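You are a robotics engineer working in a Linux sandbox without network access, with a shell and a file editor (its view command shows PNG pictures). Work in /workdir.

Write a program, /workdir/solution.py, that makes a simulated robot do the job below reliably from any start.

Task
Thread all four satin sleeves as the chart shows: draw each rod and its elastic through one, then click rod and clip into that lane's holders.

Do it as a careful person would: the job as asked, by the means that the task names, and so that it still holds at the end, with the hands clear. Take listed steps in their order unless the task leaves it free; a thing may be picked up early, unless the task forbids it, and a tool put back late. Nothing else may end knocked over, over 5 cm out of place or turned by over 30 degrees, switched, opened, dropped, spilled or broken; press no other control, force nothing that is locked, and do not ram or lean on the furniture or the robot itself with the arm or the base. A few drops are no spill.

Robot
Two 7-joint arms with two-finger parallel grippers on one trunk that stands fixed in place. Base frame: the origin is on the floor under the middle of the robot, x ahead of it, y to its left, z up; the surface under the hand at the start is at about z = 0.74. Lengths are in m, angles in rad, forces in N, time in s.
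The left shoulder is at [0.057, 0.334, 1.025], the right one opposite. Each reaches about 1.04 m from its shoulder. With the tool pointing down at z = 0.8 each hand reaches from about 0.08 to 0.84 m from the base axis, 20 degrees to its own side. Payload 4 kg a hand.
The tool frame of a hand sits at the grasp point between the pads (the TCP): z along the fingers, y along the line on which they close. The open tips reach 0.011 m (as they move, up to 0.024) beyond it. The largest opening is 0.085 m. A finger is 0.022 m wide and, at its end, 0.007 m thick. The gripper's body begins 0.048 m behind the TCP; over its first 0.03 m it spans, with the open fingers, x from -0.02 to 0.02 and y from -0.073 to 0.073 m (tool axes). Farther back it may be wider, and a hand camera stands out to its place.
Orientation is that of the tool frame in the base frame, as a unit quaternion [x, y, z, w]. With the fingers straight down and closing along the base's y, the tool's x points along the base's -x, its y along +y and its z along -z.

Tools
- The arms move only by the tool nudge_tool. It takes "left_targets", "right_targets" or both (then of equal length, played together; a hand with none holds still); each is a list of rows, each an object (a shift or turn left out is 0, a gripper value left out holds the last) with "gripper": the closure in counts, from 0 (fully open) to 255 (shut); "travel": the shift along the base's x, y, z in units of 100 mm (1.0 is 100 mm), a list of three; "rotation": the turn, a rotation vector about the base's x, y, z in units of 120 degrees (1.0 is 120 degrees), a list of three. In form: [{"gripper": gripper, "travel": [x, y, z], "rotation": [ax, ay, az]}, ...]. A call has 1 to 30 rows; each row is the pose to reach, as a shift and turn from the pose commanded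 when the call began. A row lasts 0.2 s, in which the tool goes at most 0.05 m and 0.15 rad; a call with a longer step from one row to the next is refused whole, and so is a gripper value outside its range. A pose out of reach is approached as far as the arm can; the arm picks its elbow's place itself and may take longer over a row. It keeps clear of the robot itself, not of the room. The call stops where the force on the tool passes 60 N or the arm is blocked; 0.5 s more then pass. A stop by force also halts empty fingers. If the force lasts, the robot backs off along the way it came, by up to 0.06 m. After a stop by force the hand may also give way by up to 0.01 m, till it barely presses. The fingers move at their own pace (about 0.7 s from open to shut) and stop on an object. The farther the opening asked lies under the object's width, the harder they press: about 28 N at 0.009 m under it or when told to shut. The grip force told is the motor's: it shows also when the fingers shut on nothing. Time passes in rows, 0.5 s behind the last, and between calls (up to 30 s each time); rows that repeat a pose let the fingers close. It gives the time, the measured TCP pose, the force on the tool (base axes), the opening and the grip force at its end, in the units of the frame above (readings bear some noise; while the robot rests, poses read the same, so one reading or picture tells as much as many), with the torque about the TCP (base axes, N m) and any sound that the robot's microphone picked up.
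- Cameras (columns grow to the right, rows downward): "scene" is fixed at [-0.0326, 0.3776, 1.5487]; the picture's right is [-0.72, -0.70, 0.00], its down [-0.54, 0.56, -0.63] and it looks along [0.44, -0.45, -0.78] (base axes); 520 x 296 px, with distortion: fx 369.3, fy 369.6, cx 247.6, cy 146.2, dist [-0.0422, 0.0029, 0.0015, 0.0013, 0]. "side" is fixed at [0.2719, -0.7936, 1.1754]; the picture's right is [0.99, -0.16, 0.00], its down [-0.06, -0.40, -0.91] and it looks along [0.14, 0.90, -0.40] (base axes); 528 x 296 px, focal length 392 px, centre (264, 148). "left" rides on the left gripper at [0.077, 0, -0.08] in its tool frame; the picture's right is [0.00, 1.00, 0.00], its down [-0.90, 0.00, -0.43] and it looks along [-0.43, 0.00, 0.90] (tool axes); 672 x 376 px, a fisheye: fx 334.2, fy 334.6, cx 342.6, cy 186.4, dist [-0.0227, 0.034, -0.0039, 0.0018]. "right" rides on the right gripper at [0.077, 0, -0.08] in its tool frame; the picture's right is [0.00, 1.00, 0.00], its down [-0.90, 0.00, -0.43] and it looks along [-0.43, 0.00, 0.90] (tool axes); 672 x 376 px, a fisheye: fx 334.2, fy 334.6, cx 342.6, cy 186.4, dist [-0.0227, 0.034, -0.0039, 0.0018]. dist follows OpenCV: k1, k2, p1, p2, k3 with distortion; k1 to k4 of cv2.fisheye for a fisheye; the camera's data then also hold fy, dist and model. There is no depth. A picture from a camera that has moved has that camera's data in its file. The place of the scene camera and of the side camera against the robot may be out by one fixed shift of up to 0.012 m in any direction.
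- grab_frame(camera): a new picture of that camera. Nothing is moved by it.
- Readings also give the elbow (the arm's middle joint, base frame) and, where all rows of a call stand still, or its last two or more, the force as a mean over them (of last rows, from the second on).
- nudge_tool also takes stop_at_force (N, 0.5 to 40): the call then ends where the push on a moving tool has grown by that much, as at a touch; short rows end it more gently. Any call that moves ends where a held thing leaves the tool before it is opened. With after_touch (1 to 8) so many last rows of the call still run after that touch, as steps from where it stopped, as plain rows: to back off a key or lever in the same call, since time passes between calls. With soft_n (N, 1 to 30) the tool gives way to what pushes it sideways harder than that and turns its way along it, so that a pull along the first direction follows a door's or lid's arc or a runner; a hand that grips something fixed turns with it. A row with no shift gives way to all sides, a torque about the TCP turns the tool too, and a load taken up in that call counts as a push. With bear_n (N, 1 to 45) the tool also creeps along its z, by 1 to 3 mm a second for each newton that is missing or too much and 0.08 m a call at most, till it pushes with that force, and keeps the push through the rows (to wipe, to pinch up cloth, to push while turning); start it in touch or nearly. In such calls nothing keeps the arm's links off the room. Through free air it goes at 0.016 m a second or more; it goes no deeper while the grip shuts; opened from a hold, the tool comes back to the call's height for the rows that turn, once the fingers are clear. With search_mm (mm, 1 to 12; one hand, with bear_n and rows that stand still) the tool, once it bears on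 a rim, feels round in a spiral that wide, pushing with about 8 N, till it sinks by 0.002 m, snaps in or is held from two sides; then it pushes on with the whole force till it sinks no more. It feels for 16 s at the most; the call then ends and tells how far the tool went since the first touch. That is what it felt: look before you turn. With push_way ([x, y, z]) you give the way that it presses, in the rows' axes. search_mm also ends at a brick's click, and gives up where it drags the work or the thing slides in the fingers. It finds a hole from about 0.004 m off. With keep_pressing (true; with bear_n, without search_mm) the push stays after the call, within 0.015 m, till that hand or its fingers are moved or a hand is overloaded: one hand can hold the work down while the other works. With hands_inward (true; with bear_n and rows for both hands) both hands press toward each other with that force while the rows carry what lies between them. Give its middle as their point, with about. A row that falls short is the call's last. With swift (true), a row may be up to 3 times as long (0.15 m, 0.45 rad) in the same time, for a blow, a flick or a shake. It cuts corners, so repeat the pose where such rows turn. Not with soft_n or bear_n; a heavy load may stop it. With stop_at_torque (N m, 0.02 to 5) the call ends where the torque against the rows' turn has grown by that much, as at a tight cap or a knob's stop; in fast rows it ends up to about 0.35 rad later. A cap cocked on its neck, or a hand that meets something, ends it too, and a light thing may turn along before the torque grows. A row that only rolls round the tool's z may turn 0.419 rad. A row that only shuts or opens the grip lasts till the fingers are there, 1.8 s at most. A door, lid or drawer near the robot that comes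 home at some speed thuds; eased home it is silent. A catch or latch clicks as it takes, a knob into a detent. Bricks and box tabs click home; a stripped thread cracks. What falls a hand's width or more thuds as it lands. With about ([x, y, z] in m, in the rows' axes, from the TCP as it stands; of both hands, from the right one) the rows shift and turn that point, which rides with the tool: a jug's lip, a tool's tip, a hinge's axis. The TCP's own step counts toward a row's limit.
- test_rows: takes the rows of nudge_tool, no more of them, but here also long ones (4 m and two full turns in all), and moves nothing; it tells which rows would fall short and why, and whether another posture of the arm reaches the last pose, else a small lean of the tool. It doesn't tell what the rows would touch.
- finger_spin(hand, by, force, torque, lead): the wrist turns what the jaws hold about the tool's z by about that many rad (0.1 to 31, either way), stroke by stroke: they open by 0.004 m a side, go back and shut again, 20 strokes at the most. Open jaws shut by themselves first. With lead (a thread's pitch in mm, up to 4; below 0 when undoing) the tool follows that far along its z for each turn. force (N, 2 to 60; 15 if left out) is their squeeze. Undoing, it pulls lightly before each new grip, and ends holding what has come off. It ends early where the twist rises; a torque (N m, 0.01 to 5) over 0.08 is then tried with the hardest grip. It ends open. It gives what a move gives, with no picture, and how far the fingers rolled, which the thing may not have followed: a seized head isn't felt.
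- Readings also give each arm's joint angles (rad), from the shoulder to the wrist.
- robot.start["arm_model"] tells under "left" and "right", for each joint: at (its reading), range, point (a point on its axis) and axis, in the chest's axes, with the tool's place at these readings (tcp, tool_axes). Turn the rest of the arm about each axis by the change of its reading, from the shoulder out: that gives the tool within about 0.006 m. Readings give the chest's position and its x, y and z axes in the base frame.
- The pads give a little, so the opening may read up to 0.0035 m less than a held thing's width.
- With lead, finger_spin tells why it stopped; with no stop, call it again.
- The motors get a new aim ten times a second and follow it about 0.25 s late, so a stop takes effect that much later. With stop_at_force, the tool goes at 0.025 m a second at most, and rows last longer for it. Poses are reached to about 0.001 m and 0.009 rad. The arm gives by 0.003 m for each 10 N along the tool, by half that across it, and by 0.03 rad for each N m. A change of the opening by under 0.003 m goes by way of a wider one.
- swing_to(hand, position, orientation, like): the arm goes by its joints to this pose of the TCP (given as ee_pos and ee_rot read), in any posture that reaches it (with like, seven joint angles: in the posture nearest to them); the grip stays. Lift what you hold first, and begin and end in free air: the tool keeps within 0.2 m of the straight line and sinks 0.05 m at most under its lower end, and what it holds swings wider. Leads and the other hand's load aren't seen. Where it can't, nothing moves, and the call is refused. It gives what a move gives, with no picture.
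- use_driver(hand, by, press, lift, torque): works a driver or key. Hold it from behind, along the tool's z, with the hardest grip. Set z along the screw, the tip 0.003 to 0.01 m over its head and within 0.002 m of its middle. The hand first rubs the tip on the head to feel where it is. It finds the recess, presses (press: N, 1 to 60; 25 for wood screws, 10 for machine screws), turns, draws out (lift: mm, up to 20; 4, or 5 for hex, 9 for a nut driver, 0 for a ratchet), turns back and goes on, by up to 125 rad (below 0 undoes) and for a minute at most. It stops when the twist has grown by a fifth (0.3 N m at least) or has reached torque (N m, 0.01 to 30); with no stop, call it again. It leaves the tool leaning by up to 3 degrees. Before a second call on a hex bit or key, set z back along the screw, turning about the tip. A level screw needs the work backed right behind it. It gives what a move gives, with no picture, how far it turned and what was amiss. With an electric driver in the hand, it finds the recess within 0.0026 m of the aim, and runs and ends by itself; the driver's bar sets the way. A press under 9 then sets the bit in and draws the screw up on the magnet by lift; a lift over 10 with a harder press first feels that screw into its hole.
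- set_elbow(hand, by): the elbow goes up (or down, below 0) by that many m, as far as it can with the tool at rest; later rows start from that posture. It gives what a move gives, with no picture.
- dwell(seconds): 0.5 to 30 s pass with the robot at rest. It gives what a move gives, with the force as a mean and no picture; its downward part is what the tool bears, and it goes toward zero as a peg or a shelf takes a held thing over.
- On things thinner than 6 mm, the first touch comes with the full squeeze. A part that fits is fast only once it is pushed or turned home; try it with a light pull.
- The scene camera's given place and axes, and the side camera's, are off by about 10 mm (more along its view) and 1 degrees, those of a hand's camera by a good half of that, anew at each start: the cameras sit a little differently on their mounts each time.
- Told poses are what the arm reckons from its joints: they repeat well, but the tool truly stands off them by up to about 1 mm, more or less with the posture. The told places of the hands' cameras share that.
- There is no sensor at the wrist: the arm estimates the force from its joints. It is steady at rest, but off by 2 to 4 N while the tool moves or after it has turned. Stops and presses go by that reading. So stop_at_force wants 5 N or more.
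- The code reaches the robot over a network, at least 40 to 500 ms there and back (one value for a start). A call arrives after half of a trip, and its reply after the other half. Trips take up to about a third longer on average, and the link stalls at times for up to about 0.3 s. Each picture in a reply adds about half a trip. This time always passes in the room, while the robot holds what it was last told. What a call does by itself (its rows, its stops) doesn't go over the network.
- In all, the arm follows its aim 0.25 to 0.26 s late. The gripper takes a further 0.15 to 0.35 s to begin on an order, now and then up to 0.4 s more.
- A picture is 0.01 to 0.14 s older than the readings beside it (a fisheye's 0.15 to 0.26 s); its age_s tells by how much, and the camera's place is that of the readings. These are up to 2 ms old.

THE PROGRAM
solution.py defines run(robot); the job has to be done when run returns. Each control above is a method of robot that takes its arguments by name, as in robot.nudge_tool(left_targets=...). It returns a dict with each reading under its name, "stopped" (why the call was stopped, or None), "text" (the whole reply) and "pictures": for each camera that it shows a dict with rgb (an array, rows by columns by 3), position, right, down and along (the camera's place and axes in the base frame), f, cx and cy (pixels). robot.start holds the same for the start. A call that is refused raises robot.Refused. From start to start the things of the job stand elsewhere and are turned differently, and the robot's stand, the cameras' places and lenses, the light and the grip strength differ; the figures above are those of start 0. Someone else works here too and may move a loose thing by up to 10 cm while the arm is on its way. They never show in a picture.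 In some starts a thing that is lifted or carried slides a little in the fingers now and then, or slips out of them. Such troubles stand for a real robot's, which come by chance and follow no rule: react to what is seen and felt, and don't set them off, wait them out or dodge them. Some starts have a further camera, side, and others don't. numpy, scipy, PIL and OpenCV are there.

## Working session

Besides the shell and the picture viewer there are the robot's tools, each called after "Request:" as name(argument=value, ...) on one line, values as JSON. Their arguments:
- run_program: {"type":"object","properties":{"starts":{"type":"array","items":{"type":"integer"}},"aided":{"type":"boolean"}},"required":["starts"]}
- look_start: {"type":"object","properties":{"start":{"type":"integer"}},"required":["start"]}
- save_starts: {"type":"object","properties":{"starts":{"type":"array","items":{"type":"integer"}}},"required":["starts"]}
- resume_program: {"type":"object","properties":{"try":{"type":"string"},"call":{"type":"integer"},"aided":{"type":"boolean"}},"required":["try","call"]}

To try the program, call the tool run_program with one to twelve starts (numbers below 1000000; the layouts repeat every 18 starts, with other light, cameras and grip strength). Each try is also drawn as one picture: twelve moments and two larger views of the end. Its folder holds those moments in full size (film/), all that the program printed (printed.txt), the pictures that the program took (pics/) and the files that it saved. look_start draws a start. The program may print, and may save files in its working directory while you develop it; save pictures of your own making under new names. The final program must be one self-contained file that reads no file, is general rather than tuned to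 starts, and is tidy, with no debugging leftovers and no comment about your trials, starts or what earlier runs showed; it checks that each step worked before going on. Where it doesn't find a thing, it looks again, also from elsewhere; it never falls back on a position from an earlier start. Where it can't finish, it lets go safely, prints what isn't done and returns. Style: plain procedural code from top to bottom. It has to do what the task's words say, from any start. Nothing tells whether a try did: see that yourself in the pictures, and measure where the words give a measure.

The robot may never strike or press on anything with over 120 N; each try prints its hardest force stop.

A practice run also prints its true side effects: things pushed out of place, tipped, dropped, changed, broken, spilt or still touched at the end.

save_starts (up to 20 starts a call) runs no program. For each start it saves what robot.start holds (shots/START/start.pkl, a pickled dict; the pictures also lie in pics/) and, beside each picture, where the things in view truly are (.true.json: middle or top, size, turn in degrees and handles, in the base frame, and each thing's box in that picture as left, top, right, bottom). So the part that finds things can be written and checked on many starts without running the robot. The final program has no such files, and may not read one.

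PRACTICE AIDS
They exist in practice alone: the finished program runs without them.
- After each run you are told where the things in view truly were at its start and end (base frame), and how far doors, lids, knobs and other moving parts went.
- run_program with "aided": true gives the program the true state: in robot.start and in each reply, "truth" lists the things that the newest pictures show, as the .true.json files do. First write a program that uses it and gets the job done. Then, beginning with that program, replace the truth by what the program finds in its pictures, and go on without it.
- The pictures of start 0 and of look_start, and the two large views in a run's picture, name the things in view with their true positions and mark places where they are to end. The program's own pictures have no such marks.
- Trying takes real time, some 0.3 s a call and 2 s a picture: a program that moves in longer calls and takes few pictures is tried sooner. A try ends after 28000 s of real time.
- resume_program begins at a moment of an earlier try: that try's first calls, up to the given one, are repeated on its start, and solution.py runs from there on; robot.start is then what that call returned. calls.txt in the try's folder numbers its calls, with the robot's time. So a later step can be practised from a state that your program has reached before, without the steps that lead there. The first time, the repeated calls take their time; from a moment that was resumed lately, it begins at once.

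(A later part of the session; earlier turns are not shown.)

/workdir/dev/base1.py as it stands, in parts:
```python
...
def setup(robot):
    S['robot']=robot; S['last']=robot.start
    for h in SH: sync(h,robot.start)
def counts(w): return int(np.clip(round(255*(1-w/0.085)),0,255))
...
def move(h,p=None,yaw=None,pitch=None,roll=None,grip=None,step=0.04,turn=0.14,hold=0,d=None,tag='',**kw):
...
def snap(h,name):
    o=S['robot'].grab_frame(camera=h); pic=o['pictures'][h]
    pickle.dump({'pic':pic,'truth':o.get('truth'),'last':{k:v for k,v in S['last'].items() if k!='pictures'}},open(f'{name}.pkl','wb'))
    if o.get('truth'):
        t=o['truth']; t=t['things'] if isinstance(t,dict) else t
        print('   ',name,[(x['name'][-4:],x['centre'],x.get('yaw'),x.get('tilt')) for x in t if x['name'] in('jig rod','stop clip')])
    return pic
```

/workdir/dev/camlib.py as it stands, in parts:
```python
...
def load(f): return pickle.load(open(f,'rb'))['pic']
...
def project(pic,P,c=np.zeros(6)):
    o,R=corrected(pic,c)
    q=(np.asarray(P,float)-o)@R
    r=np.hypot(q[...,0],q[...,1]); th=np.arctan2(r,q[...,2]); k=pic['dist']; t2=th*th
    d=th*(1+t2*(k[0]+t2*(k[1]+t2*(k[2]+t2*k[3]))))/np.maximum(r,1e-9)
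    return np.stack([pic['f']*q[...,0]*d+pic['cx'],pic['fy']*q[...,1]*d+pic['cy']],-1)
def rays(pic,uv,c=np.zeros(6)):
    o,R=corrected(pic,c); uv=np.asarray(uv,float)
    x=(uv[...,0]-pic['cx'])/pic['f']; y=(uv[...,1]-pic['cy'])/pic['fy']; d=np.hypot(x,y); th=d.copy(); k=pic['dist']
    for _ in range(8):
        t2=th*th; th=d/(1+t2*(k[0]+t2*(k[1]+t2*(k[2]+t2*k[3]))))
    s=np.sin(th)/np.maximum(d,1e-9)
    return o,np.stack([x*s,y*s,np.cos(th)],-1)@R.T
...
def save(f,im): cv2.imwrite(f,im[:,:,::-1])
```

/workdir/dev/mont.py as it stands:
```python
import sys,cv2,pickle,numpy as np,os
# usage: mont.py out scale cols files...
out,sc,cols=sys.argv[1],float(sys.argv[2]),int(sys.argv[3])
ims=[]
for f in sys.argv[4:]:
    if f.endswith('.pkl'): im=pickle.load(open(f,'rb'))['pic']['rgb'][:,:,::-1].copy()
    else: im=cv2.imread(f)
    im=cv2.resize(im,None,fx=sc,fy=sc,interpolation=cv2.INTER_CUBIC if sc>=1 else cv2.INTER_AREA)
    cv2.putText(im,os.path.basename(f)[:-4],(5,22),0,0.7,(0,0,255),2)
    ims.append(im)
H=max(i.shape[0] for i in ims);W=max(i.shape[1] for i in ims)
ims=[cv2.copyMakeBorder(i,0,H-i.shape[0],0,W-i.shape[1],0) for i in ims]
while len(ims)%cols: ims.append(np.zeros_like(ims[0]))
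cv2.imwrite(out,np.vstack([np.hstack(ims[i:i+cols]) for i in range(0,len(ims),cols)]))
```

```bash
cd /workdir; R=runs/005_start0; cut -c1-420 $R/printed.txt | head -48; python3 dev/mont.py v/a.png 0.95 3 $R/e{0,1,2,3,4,5,6}.pkl $R/f{0,1,2,3}.pkl $R/e7.pkl
```

```text
 3.2 [0.3796, -0.3997, 1.0001] F [0.0, 2.4, 3.8] w 0.0853 0.1 elb [0.101, -0.3398, 1.443] q7 1.803 []
 6.4 [0.3594, 0.1005, 0.9497] F [-1.0, -2.2, 4.5] w 0.0304 0.1 elb [0.197, 0.314, 1.422] q7 0.672 []
 8.3 [0.2918, 0.0226, 0.8217] F [0.2, -2.1, 4.0] w 0.0304 0.2 elb [0.2562, 0.213, 1.379] q7 0.223 []
 9.6 [0.2912, 0.0232, 0.7797] F [0.7, -1.9, 4.0] w 0.0304 0.1 elb [0.272, 0.1851, 1.3579] q7 0.162 []
    e0 [('clip', [0.298, 0.175, 0.771], -90.0, 0), (' rod', [0.292, -0.011, 0.766], -90.0, 0), ('clip', [0.412, 0.257, 0.759], -169.0, 0), (' rod', [0.368, -0.011, 0.766], -90.0, 0), ('clip', [0.295, 0.238, 0.765], -129.0, 18), (' rod', [0.444, -0.009, 0.767], -90.0, 1), ('clip', [0.605, 0.121, 0.766], -1.0, 18), (' rod', [0.52, -0.011, 0.766], -90.0, 0)]
close 12.0 [0.2915, 0.0232, 0.7801] F [1.5, -3.1, 5.0] w 0.0048 25.1 elb [0.272, 0.1851, 1.3579] q7 0.162 []
    e1 [('clip', [0.298, 0.175, 0.771], -90.0, 0), (' rod', [0.291, -0.011, 0.767], -90.0, 1), ('clip', [0.412, 0.257, 0.759], -169.0, 0), (' rod', [0.368, -0.011, 0.766], -90.0, 0), ('clip', [0.295, 0.238, 0.765], -129.0, 18), (' rod', [0.444, -0.009, 0.767], -90.0, 1), ('clip', [0.605, 0.121, 0.766], -1.0, 18), (' rod', [0.52, -0.011, 0.766], -90.0, 0)]
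 13.7 [0.2918, 0.0232, 0.8053] F [-0.4, -3.5, 3.8] w 0.0048 24.7 elb [0.262, 0.203, 1.3709] q7 0.199 []
 14.9 [0.2914, 0.0152, 0.8007] F [1.1, -2.2, 4.5] w 0.0048 24.7 elb [0.2649, 0.1951, 1.367] q7 0.187 []
 18.4 [0.4113, -0.1946, 0.8724] F [-0.5, 3.8, 3.2] w 0.0853 0.1 elb [0.205, -0.2519, 1.4119] q7 -0.234 []
    e2 [('clip', [0.298, 0.175, 0.771], -90.0, 0), (' rod', [0.291, -0.018, 0.787], -90.0, 1), ('clip', [0.412, 0.257, 0.759], -169.0, 0), (' rod', [0.368, -0.011, 0.766], -90.0, 0), ('clip', [0.295, 0.238, 0.765], -129.0, 18), (' rod', [0.444, -0.009, 0.767], -90.0, 1), ('clip', [0.605, 0.121, 0.766], -1.0, 18), (' rod', [0.52, -0.011, 0.766], -90.0, 0)]
 22.0 [0.38, -0.3997, 0.9501] F [0.1, 2.3, 2.5] w 0.0853 0.0 elb [0.127, -0.348, 1.4399] q7 1.803 []
insert 27.0 [0.2914, -0.0913, 0.8007] F [-0.2, 1.0, -2.7] w 0.0048 24.5 elb [0.269, 0.131, 1.3311] q7 0.129 []
    e3 [('clip', [0.298, 0.175, 0.771], -90.0, 0), (' rod', [0.291, -0.125, 0.787], -90.0, 1), ('clip', [0.412, 0.257, 0.759], -169.0, 0), (' rod', [0.368, -0.011, 0.766], -90.0, 0), ('clip', [0.295, 0.238, 0.765], -129.0, 18), (' rod', [0.444, -0.009, 0.767], -90.0, 1), ('clip', [0.605, 0.121, 0.766], -1.0, 18), (' rod', [0.52, -0.011, 0.766], -90.0, 0)]
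open 29.1 [0.2914, -0.0912, 0.8008] F [-0.1, 0.6, -2.5] w 0.0248 0.2 elb [0.269, 0.131, 1.3311] q7 0.129 []
 30.3 [0.2916, -0.0904, 0.8817] F [0.4, 2.4, -2.0] w 0.0248 0.0 elb [0.2472, 0.1681, 1.3651] q7 0.194 []
 33.0 [0.38, 0.2007, 0.9196] F [-0.4, 0.5, -3.9] w 0.0248 0.1 elb [0.1841, 0.346, 1.427] q7 0.963 []
    e4 [('clip', [0.298, 0.175, 0.771], -90.0, 0), (' rod', [0.292, -0.125, 0.782], -90.0, 23), ('clip', [0.412, 0.257, 0.759], -169.0, 0), (' rod', [0.368, -0.011, 0.766], -90.0, 0), ('clip', [0.295, 0.238, 0.765], -129.0, 18), (' rod', [0.444, -0.009, 0.766], -90.0, 1), ('clip', [0.605, 0.121, 0.766], -1.0, 18), (' rod', [0.52, -0.011, 0.766], -90.0, 0)]
 35.6 [0.2912, -0.1977, 0.8719] F [0.2, 1.8, 2.8] w 0.0296 0.1 elb [0.1441, -0.3071, 1.4361] q7 0.972 []
    e5 [('clip', [0.298, 0.175, 0.771], -90.0, 0), (' rod', [0.292, -0.125, 0.782], -90.0, 23), ('clip', [0.412, 0.257, 0.759], -169.0, 0), (' rod', [0.368, -0.011, 0.766], -90.0, 0), ('clip', [0.295, 0.238, 0.765], -129.0, 18), (' rod', [0.444, -0.009, 0.766], -90.0, 1), ('clip', [0.605, 0.121, 0.766], -1.0, 18), (' rod', [0.52, -0.011, 0.766], -90.0, 0)]
 37.8 [0.291, -0.1983, 0.7969] F [-0.3, 2.8, 2.2] w 0.0296 0.0 elb [0.2248, -0.2648, 1.4059] q7 0.871 []
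    e6 [('clip', [0.298, 0.175, 0.771], -90.0, 0), (' rod', [0.292, -0.125, 0.782], -90.0, 23), ('clip', [0.412, 0.257, 0.759], -169.0, 0), (' rod', [0.368, -0.011, 0.766], -90.0, 0), ('clip', [0.295, 0.238, 0.765], -129.0, 18), (' rod', [0.444, -0.009, 0.766], -90.0, 1), ('clip', [0.605, 0.121, 0.766], -1.0, 18), (' rod', [0.52, -0.011, 0.766], -90.0, 0)]
close 39.9 [0.2912, -0.1981, 0.7961] F [0.2, 3.6, 2.3] w 0.0053 25.0 elb [0.2261, -0.264, 1.4062] q7 0.869 []
 43.2 [0.3803, 0.1, 0.92] F [-0.4, 1.7, -4.0] w 0.0248 0.2 elb [0.2719, 0.348, 1.3879] q7 2.005 []
pull 44.8 [0.2913, -0.2366, 0.7959] F [0.3, 3.0, 2.6] w 0.0053 25.0 elb [0.228, -0.29, 1.4091] q7 0.969 []
    f0 [('clip', [0.298, 0.175, 0.771], -90.0, 0), (' rod', [0.292, -0.163, 0.782], -90.0, 23), ('clip', [0.412, 0.257, 0.759], -169.0, 0), (' rod', [0.368, -0.011, 0.766], -90.0, 0), ('clip', [0.295, 0.238, 0.765], -130.0, 18), (' rod', [0.444, -0.009, 0.766], -90.0, 0), ('clip', [0.605, 0.121, 0.766], -1.0, 18), (' rod', [0.52, -0.011, 0.766], -90.0, 0)]
pull 46.7 [0.2911, -0.2756, 0.7961] F [0.4, 4.2, 3.4] w 0.0053 25.1 elb [0.2281, -0.318, 1.4101] q7 1.079 []
    f1 [('clip', [0.299, 0.139, 0.771], -92.0, 0), (' rod', [0.291, -0.202, 0.783], -90.0, 24), ('clip', [0.412, 0.257, 0.759], -169.0, 0), (' rod', [0.368, -0.011, 0.766], -90.0, 0), ('clip', [0.295, 0.238, 0.765], -130.0, 18), (' rod', [0.444, -0.009, 0.766], -90.0, 0), ('clip', [0.605, 0.121, 0.766], -1.0, 18), (' rod', [0.52, -0.011, 0.766], -90.0, 0)]
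pull 48.6 [0.2929, -0.308, 0.7983] F [0.2, 20.8, 7.8] w 0.0053 24.7 elb [0.2229, -0.3518, 1.4119] q7 1.211 []
    f2 [('clip', [0.295, 0.102, 0.771], -92.0, 0), (' rod', [0.292, -0.236, 0.785], -90.0, 23), ('clip', [0.412, 0.257, 0.759], -169.0, 0), (' rod', [0.366, -0.025, 0.766], -89.0, 0), ('clip', [0.292, 0.234, 0.763], -134.0, 15), (' rod', [0.442, -0.022, 0.766], -89.0, 0), ('clip', [0.605, 0.116, 0.766], 11.0, 16), (' rod', [0.517, -0.022, 0.766], -89.0, 0)]
pull 50.6 [0.2912, -0.3529, 0.7982] F [-1.7, 5.1, 9.5] w 0.0053 24.7 elb [0.2171, -0.38, 1.412] q7 1.332 []
    f3 [('clip', [0.294, 0.058, 0.771], -89.0, 0), (' rod', [0.291, -0.28, 0.785], -90.0, 23), ('clip', [0.412, 0.257, 0.759], -169.0, 0), (' rod', [0.364, -0.036, 0.766], -88.0, 0), ('clip', [0.292, 0.227, 0.759], -130.0, 0), (' rod', [0.439, -0.032, 0.766], -88.0, 0), ('clip', [0.605, 0.112, 0.765], 19.0, 14), (' rod', [0.515, -0.031, 0.766], -88.0, 0)]
    e7 [('clip', [0.294, 0.058, 0.771], -89.0, 0), (' rod', [0.291, -0.28, 0.785], -90.0, 23), ('clip', [0.412, 0.257, 0.759], -169.0, 0), (' rod', [0.364, -0.036, 0.766], -88.0, 0), ('clip', [0.292, 0.227, 0.759], -130.0, 0), (' rod', [0.439, -0.032, 0.766], -88.0, 0), ('clip', [0.605, 0.112, 0.765], 19.0, 14), (' rod', [0.515, -0.031, 0.766], -88.0, 0)]
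down 52.9 [0.2912, -0.3532, 0.7979] F [-4.0, 3.8, 44.9] w 0.0053 25.2 elb [0.2179, -0.382, 1.411] q7 1.33 []
    e8 [('clip', [0.294, 0.058, 0.771], -89.0, 0), (' rod', [0.291, -0.28, 0.785], -90.0, 23), ('clip', [0.412, 0.257, 0.759], -169.0, 0), (' rod', [0.364, -0.036, 0.766], -88.0, 0), ('clip', [0.292, 0.227, 0.759], -130.0, 0), (' rod', [0.439, -0.032, 0.766], -88.0, 0), ('clip', [0.605, 0.112, 0.765], 19.0, 14), (' rod', [0.515, -0.031, 0.766], -88.0, 0)]
press 54.9 [0.2912, -0.3532, 0.7978] F [-5.2, 4.3, 54.8] w 0.0053 24.6 elb [0.2179, -0.383, 1.4109] q7 1.328 []
press 56.2 [0.2923, -0.3538, 0.7983] F [-0.4, 3.5, 5.6] w 0.0053 25.2 elb [0.217, -0.3819, 1.412] q7 1.325 ['stops so far: 1, the hardest at 60 N', 'stopped in row 3 (right hand): the force on the tool passed its limit at 60 N (the readings are from after the stop); the commanded pose is now the measured one']
press 57.8 [0.2923, -0.3538, 0.7981] F [-1.9, 2.5, 14.2] w 0.0053 25.0 elb [0.217, -0.3819, 1.412] q7 1.323 ['stops so far: 1, the hardest at 60 N']
press 59.4 [0.2923, -0.3538, 0.7981] F [-1.6, 2.0, 24.0] w 0.0053 24.8 elb [0.217, -0.383, 1.4121] q7 1.323 ['stops so far: 1, the hardest at 60 N']
press 61.0 [0.2923, -0.3538, 0.798] F [-1.6, 2.7, 31.2] w 0.0053 24.8 elb [0.217, -0.383, 1.4121] q7 1.321 ['stops so far: 1, the hardest at 60 N']
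press 62.6 [0.2922, -0.3538, 0.798] F [-3.3, 1.8, 40.6] w 0.0053 25.2 elb [0.217, -0.383, 1.4121] q7 1.319 ['stops so far: 1, the hardest at 60 N']
    e9 [('clip', [0.294, 0.058, 0.771], -89.0, 0), (' rod', [0.292, -0.28, 0.785], -90.0, 23), ('clip', [0.412, 0.257, 0.759], -169.0, 0), (' rod', [0.364, -0.036, 0.766], -88.0, 0), ('clip', [0.292, 0.227, 0.759], -130.0, 0), (' rod', [0.439, -0.032, 0.766], -88.0, 0), ('clip', [0.605, 0.112, 0.765], 19.0, 14), (' rod', [0.515, -0.031, 0.766], -88.0, 0)]
open 66.0 [0.2924, -0.3539, 0.7983] F [-0.1, 3.0, 3.6] w 0.0248 0.2 elb [0.2158, -0.3831, 1.4119] q7 1.319 ['stops so far: 1, the hardest at 60 N']
 67.3 [0.2914, -0.3539, 0.8668] F [-0.2, 2.8, 2.4] w 0.0248 0.1 elb [0.1189, -0.371, 1.439] q7 1.531 ['stops so far: 1, the hardest at 60 N']
    f9 [('clip', [0.294, 0.058, 0.771], -89.0, 0), (' rod', [0.291, -0.28, 0.779], -90.0, 6), ('clip', [0.412, 0.257, 0.759], -169.0, 0), (' rod', [0.364, -0.036, 0.766], -88.0, 0), ('clip', [0.292, 0.227, 0.759], -130.0, 0), (' rod', [0.439, -0.032, 0.766], -88.0, 0), ('clip', [0.605, 0.112, 0.765], 19.0, 14), (' rod', [0.515, -0.031, 0.766], -88.0, 0)]
```

View /workdir/v/a.png

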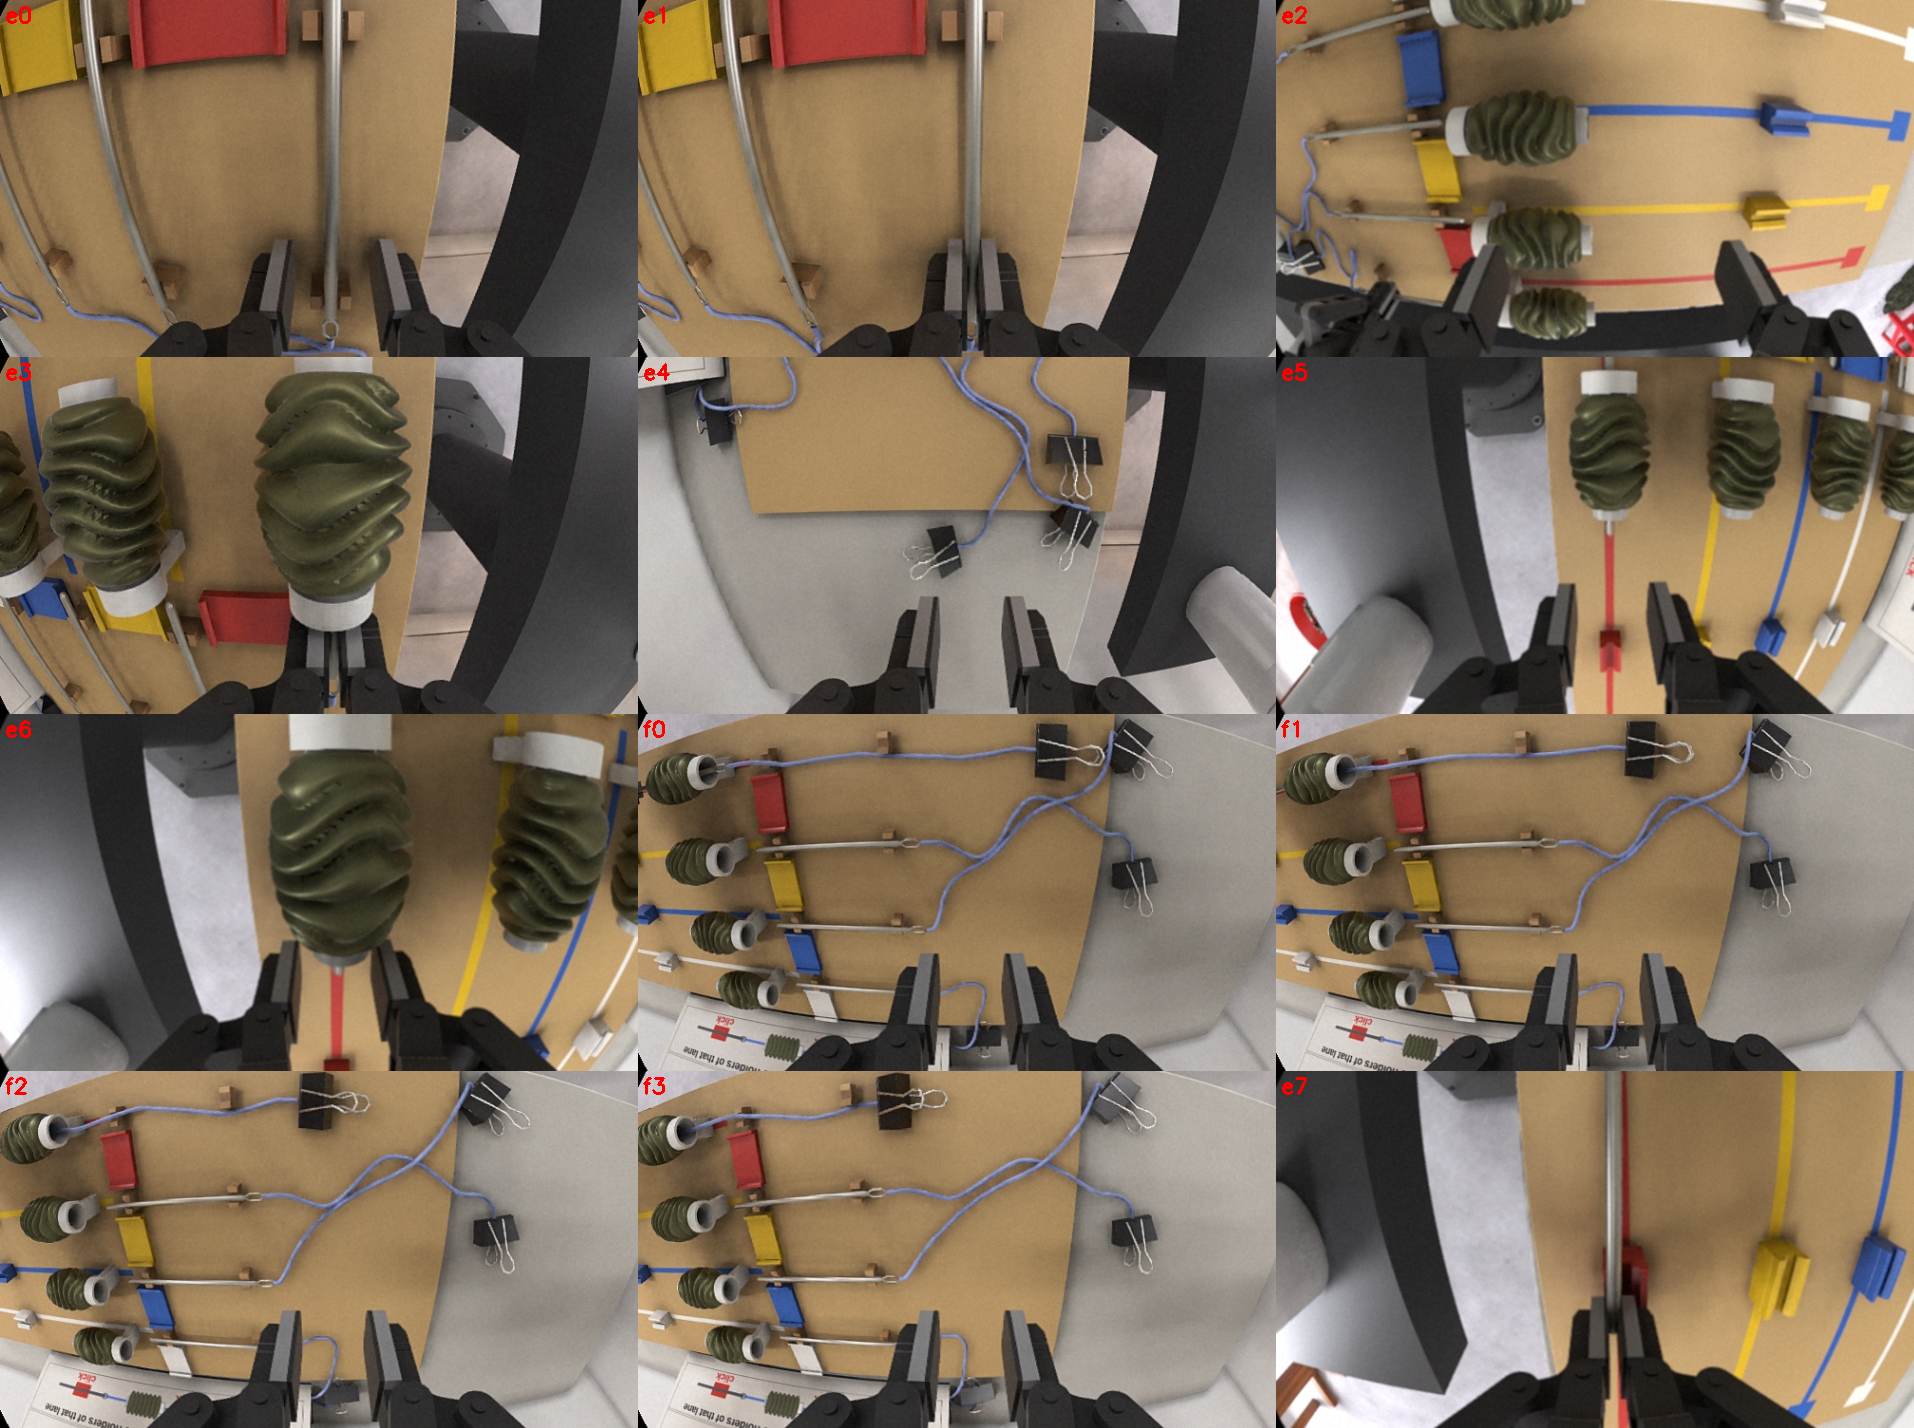

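```bash
cd /workdir; cat dev/base1.py > solution.py; cat >> solution.py <<'EOF'
def run(robot):
    setup(robot)
    J=np.array([0.4186,-0.1452,0.7523])
    L=J+[-0.127,0,0]
    move('right',[0.38,-0.40,1.0],yaw=-90,pitch=0,roll=0)
    move('left',[0.36,0.10,0.95],yaw=90,pitch=0,roll=0,grip=counts(0.03))
    move('left',L+[0,0.168,0.07])
    move('left',L+[0,0.168,0.030],hold=1)
    move('left',grip=255,hold=2,tag='close')
    move('left',L+[0,0.168,0.030+0.021],step=0.01,hold=1)
    move('left',L+[0,0.054,0.051],step=0.01,stop_at_force=8,tag='insert')
    move('left',grip=counts(0.025),hold=2,tag='open')
    move('left',d=[0,0,0.08])
    move('left',[0.38,0.2,0.92],hold=1)
    move('right',L+[0,-0.053,0.12],grip=counts(0.03),hold=1)
    move('right',L+[0,-0.053,0.048],step=0.02,hold=1)
    move('right',grip=255,hold=2,tag='close')
    move('left',[0.36,0.05,0.90],yaw=0,hold=1)
    move('right',d=[0,0,0.004])
    move('right',L+[0,-0.207,0.052],step=0.01,tag='pull',stop_at_force=10); snap('left',f'f0')
    snap('right','e7')
    move('right',d=[0,0,-0.010],step=0.004,tag='down',hold=2);snap('right','e8')
    for i in range(10):
        o=move('right',d=[0,0,-0.0015],step=0.002,hold=2,tag='press')
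        if o['right_ft_force'][2]>25: break
    snap('right','e9')
    move('right',grip=counts(0.025),hold=2,tag='open')
    move('right',d=[0,0,0.08],hold=1);snap('right','f9')
    move('right',L+[0.06,-0.16,0.10],yaw=0,hold=1);snap('right','f8')
EOF
```

```text
(no output)
```

Request:
run_program(starts=[0], aided=true)

```text
start 0: the program ran to its end; ended at 67 s after 36 calls; force stops 0; side effects: none; picture: runs/006_start0/film.png
truly, at the start (base frame, m): elastic cord middle [0.305, 0.106, 0.755]; stop clip middle [0.298, 0.175, 0.771], turned -90.0 degrees; jig rod middle [0.292, -0.011, 0.766], turned -90.0 degrees; elastic cord middle [0.361, 0.16, 0.753]; stop clip middle [0.412, 0.257, 0.759], turned -169.0 degrees; jig rod middle [0.368, -0.011, 0.766], turned -90.0 degrees; elastic cord middle [0.361, 0.141, 0.757]; stop clip middle [0.295, 0.238, 0.765], turned -129.0 degrees; jig rod middle [0.444, -0.009, 0.767], turned -90.0 degrees; elastic cord middle [0.581, 0.102, 0.754]; stop clip middle [0.605, 0.121, 0.766], turned -1.0 degrees; jig rod middle [0.52, -0.011, 0.766], turned -90.0 degrees; threading jig middle [0.419, -0.146, 0.773], turned -90.0 degrees; threading chart middle [0.647, -0.13, 0.886], turned -90.0 degrees
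truly, at the end (base frame, m): elastic cord middle [0.295, -0.076, 0.77]; stop clip middle [0.3, 0.068, 0.771], turned -91.0 degrees; jig rod middle [0.292, -0.265, 0.77], turned -90.0 degrees; elastic cord middle [0.361, 0.161, 0.753]; stop clip middle [0.412, 0.257, 0.759], turned -169.0 degrees; jig rod middle [0.368, -0.011, 0.766], turned -90.0 degrees; elastic cord middle [0.36, 0.142, 0.758]; stop clip middle [0.295, 0.238, 0.765], turned -130.0 degrees; jig rod middle [0.444, -0.009, 0.766], turned -90.0 degrees; elastic cord middle [0.581, 0.102, 0.754]; stop clip middle [0.605, 0.121, 0.766], turned -1.0 degrees; jig rod middle [0.52, -0.011, 0.766], turned -90.0 degrees; threading jig middle [0.419, -0.146, 0.773], turned -90.0 degrees; threading chart middle [0.647, -0.13, 0.886], turned -90.0 degrees

press 45.5 [0.2915, -0.3514, 0.7927] F [0.7, 0.6, 0.7] w 0.0048 24.3 elb [0.2259, -0.369, 1.4089] q7 1.428 []
press 46.9 [0.2914, -0.3514, 0.7916] F [-0.3, 1.0, 0.3] w 0.0048 24.9 elb [0.228, -0.3691, 1.409] q7 1.428 []
press 48.2 [0.2907, -0.3516, 0.7903] F [-0.6, 0.9, 0.2] w 0.0048 25.0 elb [0.23, -0.3699, 1.408] q7 1.426 []
press 49.6 [0.2916, -0.351, 0.7888] F [-0.3, 1.0, 0.5] w 0.0048 25.4 elb [0.2319, -0.3691, 1.4072] q7 1.422 []
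press 51.0 [0.2917, -0.3516, 0.7876] F [1.8, 0.6, 2.3] w 0.0048 24.8 elb [0.234, -0.3691, 1.4058] q7 1.422 []
press 52.4 [0.2918, -0.3516, 0.7874] F [0.6, 0.4, 6.4] w 0.0048 25.0 elb [0.234, -0.3691, 1.4058] q7 1.421 []
press 53.7 [0.2914, -0.3514, 0.7862] F [-0.3, -0.6, 7.7] w 0.0048 25.2 elb [0.2359, -0.3693, 1.4051] q7 1.421 []
press 55.1 [0.2914, -0.3517, 0.7854] F [-0.3, 0.2, 10.4] w 0.0048 25.0 elb [0.2381, -0.3688, 1.404] q7 1.419 []
press 56.4 [0.2914, -0.3519, 0.7848] F [0.2, -0.8, 12.0] w 0.0048 24.8 elb [0.2389, -0.3691, 1.4041] q7 1.419 []
press 57.8 [0.2917, -0.3524, 0.7841] F [-0.4, -1.2, 13.9] w 0.0048 25.1 elb [0.239, -0.377, 1.4029] q7 1.246 []
    e9 [('clip', [0.301, 0.068, 0.771], -92.0, 1), (' rod', [0.292, -0.28, 0.783], -90.0, 13), ('clip', [0.412, 0.257, 0.759], -169.0, 0), (' rod', [0.368, -0.011, 0.766], -90.0, 0), ('clip', [0.295, 0.238, 0.765], -130.0, 18), (' rod', [0.444, -0.009, 0.766], -90.0, 0), ('clip', [0.605, 0.121, 0.766], -1.0, 18), (' rod', [0.52, -0.011, 0.766], -90.0, 0)]
open 60.9 [0.2916, -0.3526, 0.7848] F [1.5, 0.2, 1.1] w 0.0248 0.0 elb [0.2382, -0.377, 1.403] q7 1.246 []
 62.3 [0.2912, -0.3516, 0.8593] F [-0.2, -0.8, 0.5] w 0.0248 0.2 elb [0.1288, -0.3751, 1.4369] q7 1.463 []
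    f9 [('clip', [0.3, 0.068, 0.771], -91.0, 0), (' rod', [0.292, -0.265, 0.77], -90.0, 1), ('clip', [0.412, 0.257, 0.759], -169.0, 0), (' rod', [0.368, -0.011, 0.766], -90.0, 0), ('clip', [0.295, 0.238, 0.765], -130.0, 18), (' rod', [0.444, -0.009, 0.766], -90.0, 0), ('clip', [0.605, 0.121, 0.766], -1.0, 18), (' rod', [0.52, -0.011, 0.766], -90.0, 0)]
 66.0 [0.3516, -0.3045, 0.8522] F [0.8, -2.4, -2.2] w 0.0248 0.1 elb [0.2021, -0.4278, 1.4091] q7 2.482 []
    f8 [('clip', [0.3, 0.068, 0.771], -91.0, 0), (' rod', [0.292, -0.265, 0.77], -90.0, 1), ('clip', [0.412, 0.257, 0.759], -169.0, 0), (' rod', [0.368, -0.011, 0.766], -90.0, 0), ('clip', [0.295, 0.238, 0.765], -130.0, 18), (' rod', [0.444, -0.009, 0.766], -90.0, 0), ('clip', [0.605, 0.121, 0.766], -1.0, 18), (' rod', [0.52, -0.011, 0.766], -90.0, 0)]
```

```bash
cd /workdir; cat > /tmp/t2.py <<'EOF'
import sys,glob; sys.path.insert(0,'dev')
from fitlib import *
def crop(f,b,sc=7):
    im=load(f)['rgb'][b[1]:b[3],b[0]:b[2]]; im=(255*(im/255.)**0.6).astype(np.uint8)
    im=cv2.resize(im,None,fx=sc,fy=sc,interpolation=cv2.INTER_CUBIC)
    for x in range(b[0]//10*10+10,b[2],10):
        im[::9,int((x-b[0]+.5)*sc)]=(255,0,0); cv2.putText(im,str(x),(int((x-b[0])*sc)-10,12),0,0.4,(255,255,0),1)
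    for y in range(b[1]//10*10+10,b[3],10):
        im[int((y-b[1]+.5)*sc),::9]=(255,0,0); cv2.putText(im,str(y),(0,int((y-b[1])*sc)+5),0,0.4,(255,255,0),1)
    return im
a=crop('runs/004_start0/c6.pkl',(290,10,435,150)); b=crop('runs/004_start0/c7.pkl',(295,10,425,150))
c=crop('runs/004_start0/c8.pkl',(295,150,425,290)); d=crop('runs/004_start0/c9.pkl',(275,110,420,250))
save('v/a.png',np.vstack([np.hstack([a,b]),np.hstack([d,c])]))
EOF
python3 /tmp/t2.py; cat runs/006_start0/calls.txt | tr '\n' ';'
```

```text
1 3.2 s nudge_tool;2 6.4 s nudge_tool;3 8.3 s nudge_tool;4 9.6 s nudge_tool;5 11.6 s nudge_tool;6 13.1 s nudge_tool;7 18.4 s nudge_tool;8 20.2 s nudge_tool;9 21.4 s nudge_tool;10 24.1 s nudge_tool;11 26.4 s nudge_tool;12 28.2 s nudge_tool;13 30.1 s nudge_tool;14 33.4 s nudge_tool;15 34.4 s nudge_tool;16 41.3 s nudge_tool;17 41.5 s grab_frame;18 41.9 s grab_frame;19 43.8 s nudge_tool;20 44.0 s grab_frame;21 45.5 s nudge_tool;22 46.9 s nudge_tool;23 48.2 s nudge_tool;24 49.6 s nudge_tool;25 51.0 s nudge_tool;26 52.4 s nudge_tool;27 53.7 s nudge_tool;28 55.1 s nudge_tool;29 56.4 s nudge_tool;30 57.8 s nudge_tool;31 58.0 s grab_frame;32 60.9 s nudge_tool;33 62.3 s nudge_tool;34 62.5 s grab_frame;35 66.0 s nudge_tool;36 66.2 s grab_frame;
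```

View /workdir/v/a.png

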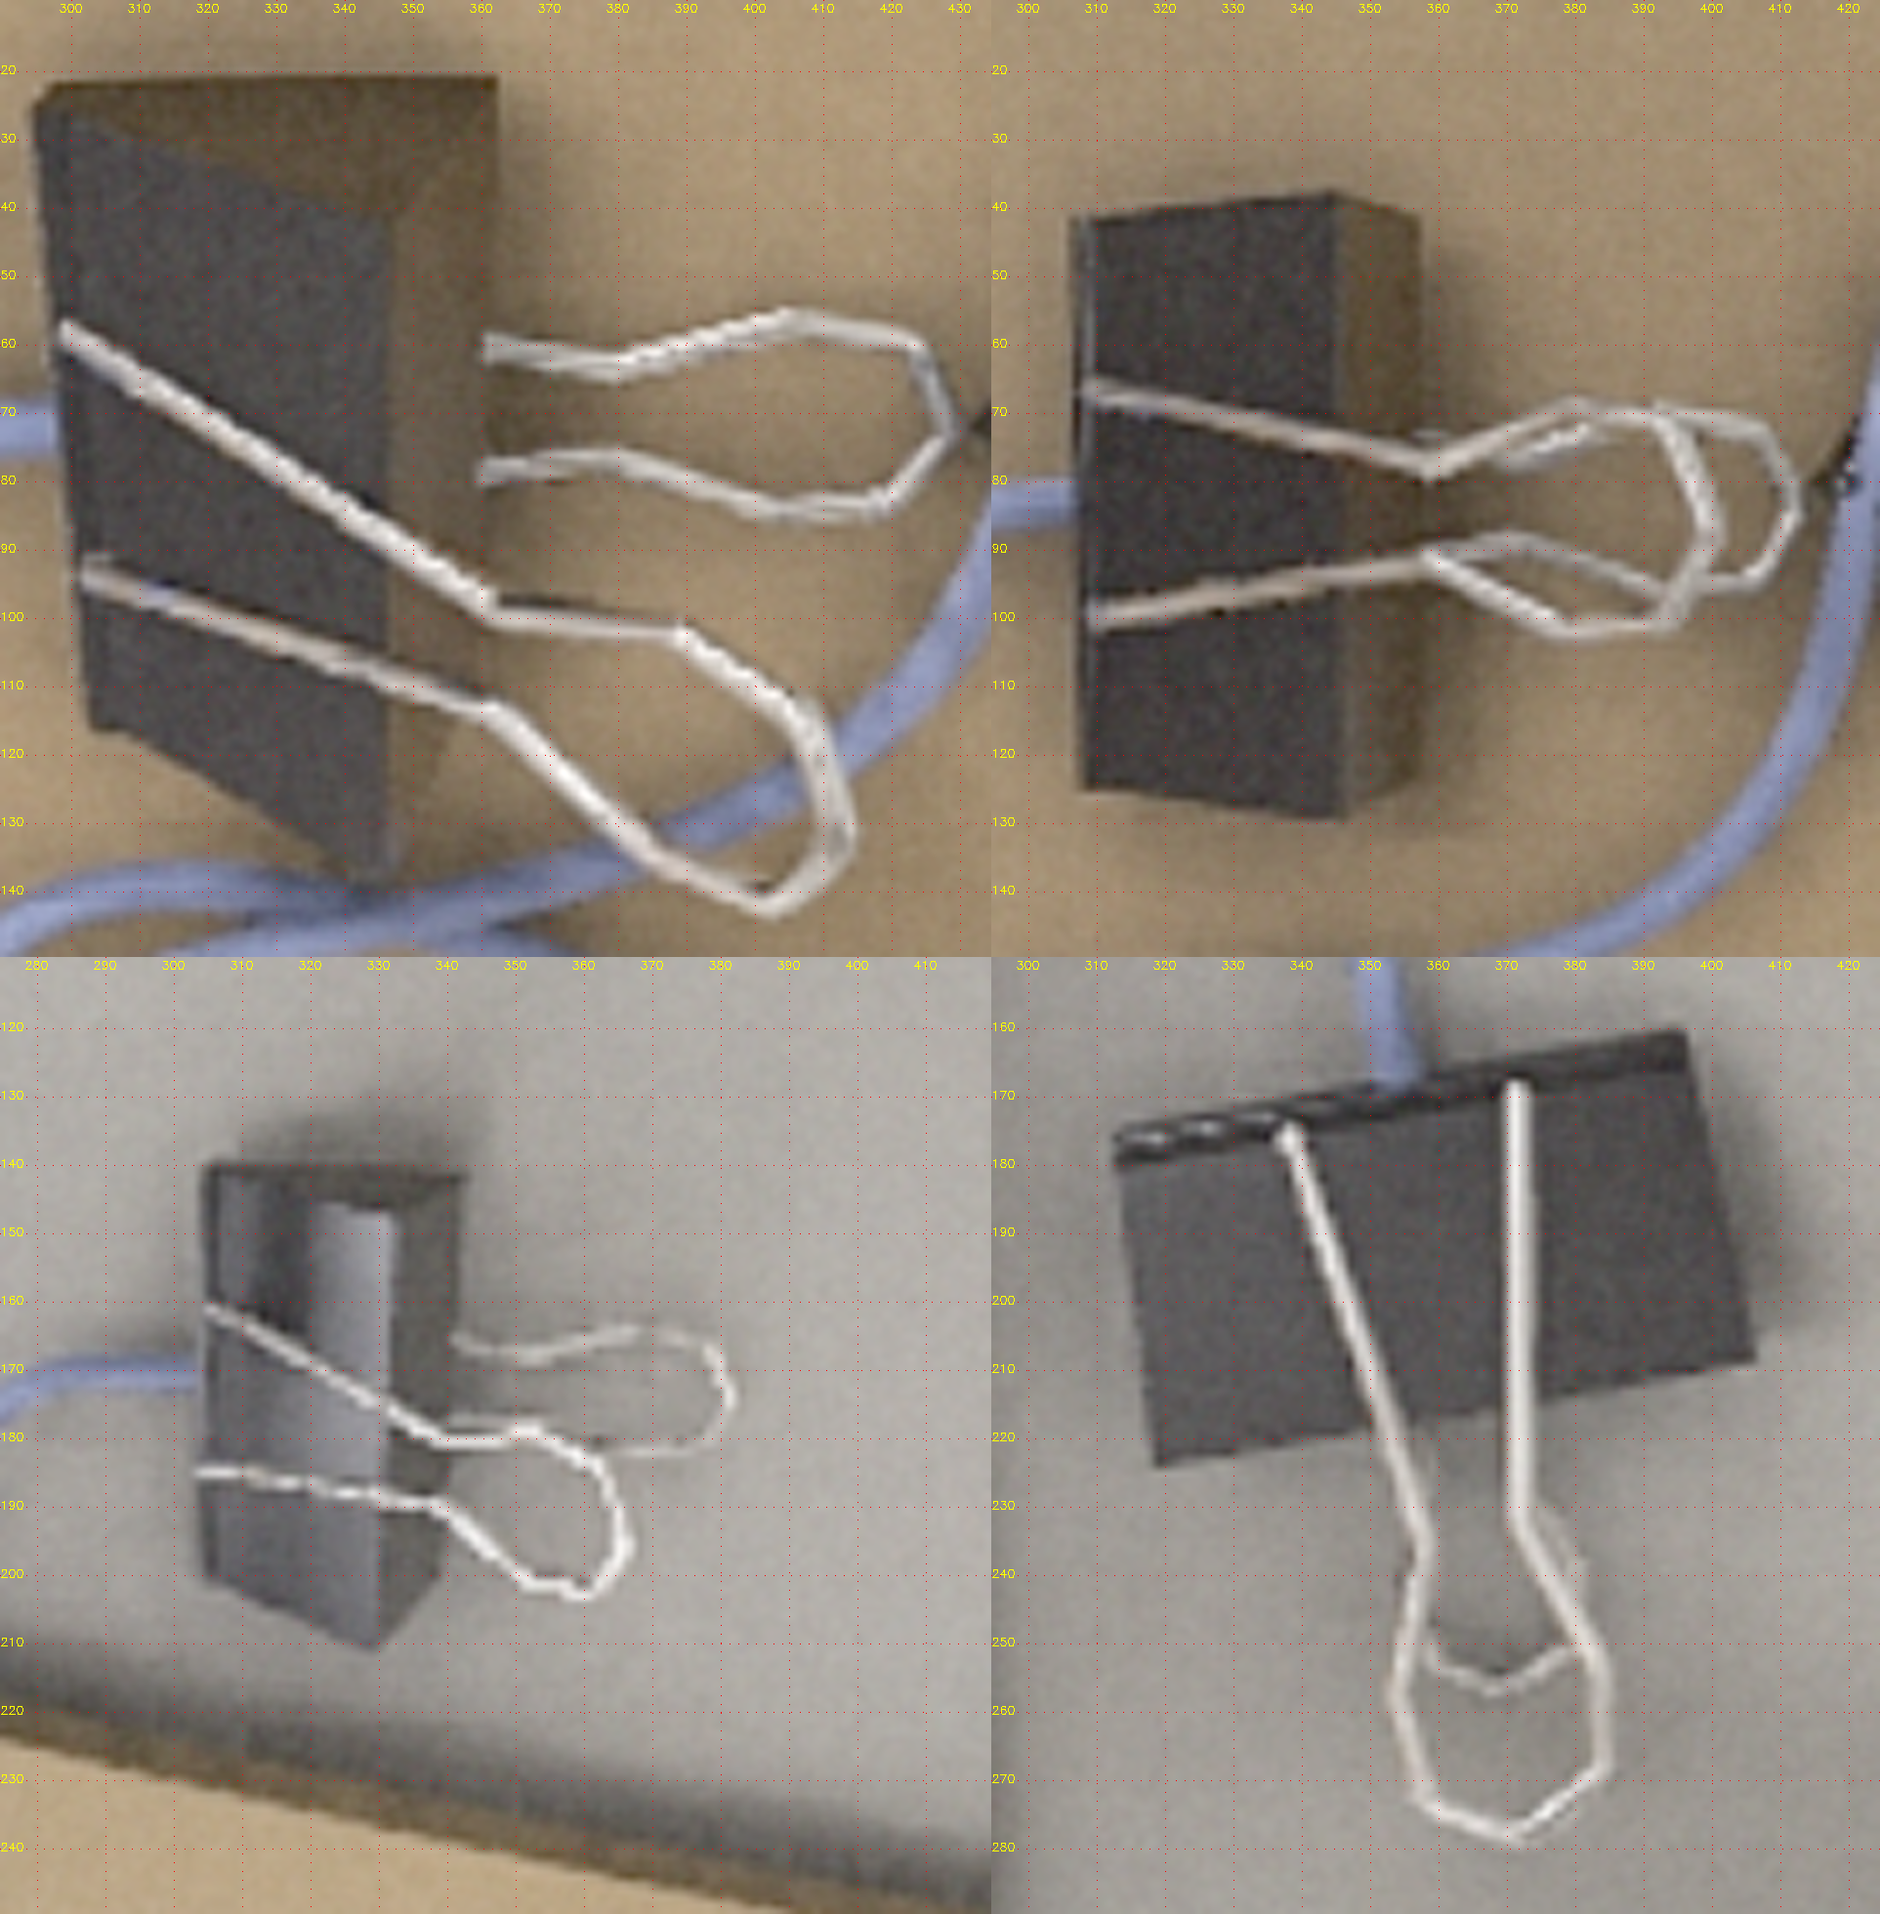

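```bash
cd /workdir; cat > /tmp/t2.py <<'EOF'
import sys,glob; sys.path.insert(0,'dev')
from fitlib import *
j,cs,g=pickle.load(open('dev/cal0.pk','rb'))
p6=load('runs/004_start0/c6.pkl');p7=load('runs/004_start0/c7.pkl')
def tri(a,b):
    A=np.zeros((3,3));y=np.zeros(3)
    for p,uv in((p6,a),(p7,b)):
        o,d=rays(p,uv,cs[0]); M=np.eye(3)-np.outer(d,d); A+=M;y+=M@o
    P=np.linalg.solve(A,y); return ((P-[0.298,0.1505+0.001,0.7523])*1000).round(1),(project(p6,P,cs[0])-a).round(1)
for n,a,b in [('mouth near',(294.5,24),(306.5,41.3)),('mouth far',(302.5,116),(307.5,125)),('ridge near',(346.5,41.5),(345.5,37.3)),('ridge far',(346,140),(346.5,129.5)),('back near',(362.3,20.5),(357.5,41.3)),
 ('root n',(299,58),(309,66.5)),('root f',(302,93.5),(309,100)),('neck n',(362,99.3),(358.5,78)),('neck f',(362,114),(358.5,91.5)),('wide n',(389,102.5),(379,69)),('wide f',(387,136.5),(379,102)),('end n',(407,113),(393.5,71.5)),('end f',(403,142.3),(393.5,100.5)),('tip',(413.5,133),(400.5,87)),('low tip',(428.5,72),(412.5,84)),('low end n',(423.5,59.5),(407,72.5)),('cord',(298,72),(307,82.5))]:
    print(n,*tri(a,b))
EOF
python3 /tmp/t2.py
```

```text
mouth near [-21.   -0.6   2.5] [-0.2  0. ]
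mouth far [19.8 -0.4  4.9] [-0.2  0. ]
ridge near [-21.1  17.9  18.9] [-0.2  0. ]
ridge far [19.3 18.2 20.9] [0.4 0. ]
back near [-21.1  23.7  -0.3] [-0.1  0. ]
root n [-8.6  0.7  6.1] [ 0.3 -0. ]
root f [7.5 0.6 6.1] [ 0. -0.]
neck n [-3.3 23.1 25.9] [0.1 0. ]
neck f [ 2.3 23.2 26.7] [-0.2 -0. ]
wide n [-7.2 30.9 33. ] [-0.3 -0. ]
wide f [ 5.9 31.2 34. ] [-0.8 -0. ]
end n [-6.3 36.1 37. ] [-0.3 -0. ]
end f [ 4.8 36.1 37.9] [-0.2 -0. ]
tip [-0.6 38.5 39.5] [-0.4 -0. ]
low tip [-0.6 50.9  1. ] [-0.3 -0. ]
low end n [-6.2 48.   1. ] [-0.3 -0. ]
cord [-0.8 -0.6  3.2] [ 0.2 -0. ]
```

```bash
cd /workdir; cat dev/base1.py > solution.py; cat >> solution.py <<'EOF'
def run(robot):
    setup(robot)
    J=np.array([0.4186,-0.1452,0.7523])
    L=J+[-0.127,0,0]
    M=np.array([0.2975,0.1515,0.7523])
    move('left',M+[0,0.033,0.12],yaw=90,grip=counts(0.03),hold=1); snap('left','g0')
    move('left',M+[0,0.033,0.026+0.023],hold=1,stop_at_force=8); snap('left','g1')
    move('left',grip=255,hold=2,tag='close'); snap('left','g2')
    move('left',d=[0,0,0.04],hold=1); snap('left','g3')
    move('left',L+[0.02,0.13,0.10],hold=1); snap('left','g4')
    move('right',L+[0,-0.24,0.052],step=0.02,tag='pull')
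    move('right',d=[0,0,-0.0115],step=0.004,tag='down',hold=2);snap('right','e8')
    move('right',grip=counts(0.02),hold=2,tag='open')
    move('right',d=[0,0,0.04],hold=1);snap('right','e9')
    move('right',L+[0,-0.1755,0.07],yaw=-180,grip=counts(0.042),hold=1);snap('right','f0')
    move('right',L+[0,-0.1755,0.046],hold=1)
    for i in range(12):
        o=move('right',d=[0,0,-0.0015],step=0.002,hold=2,tag='press')
        if o['right_ft_force'][2]>30: break
    snap('right','f1')
    move('right',d=[0,0,0.08],hold=1);snap('right','f2')
    T=L+[0.0381,0.0774-0.012,0.006]
    move('left',T+[0,0.033,0.049+0.02],hold=1); snap('left','g5')
    move('left',T+[0,0.033,0.049+0.005],hold=1,step=0.005); snap('left','g6')
    for i in range(4):
        o=move('left',d=[0,0,-0.0015],step=0.002,hold=2,tag='press')
    snap('left','g7')
    move('left',grip=counts(0.022),hold=2,tag='open'); snap('left','g8')
    move('left',T+[0,0.016,0.049+0.002],hold=1,step=0.005)
    for i in range(12):
        o=move('left',d=[0,0,-0.0015],step=0.002,hold=2,tag='press')
        if o['left_ft_force'][2]>30: break
    move('left',d=[0,0,0.05],hold=1); snap('left','g9')
EOF
```

```text
(no output)
```

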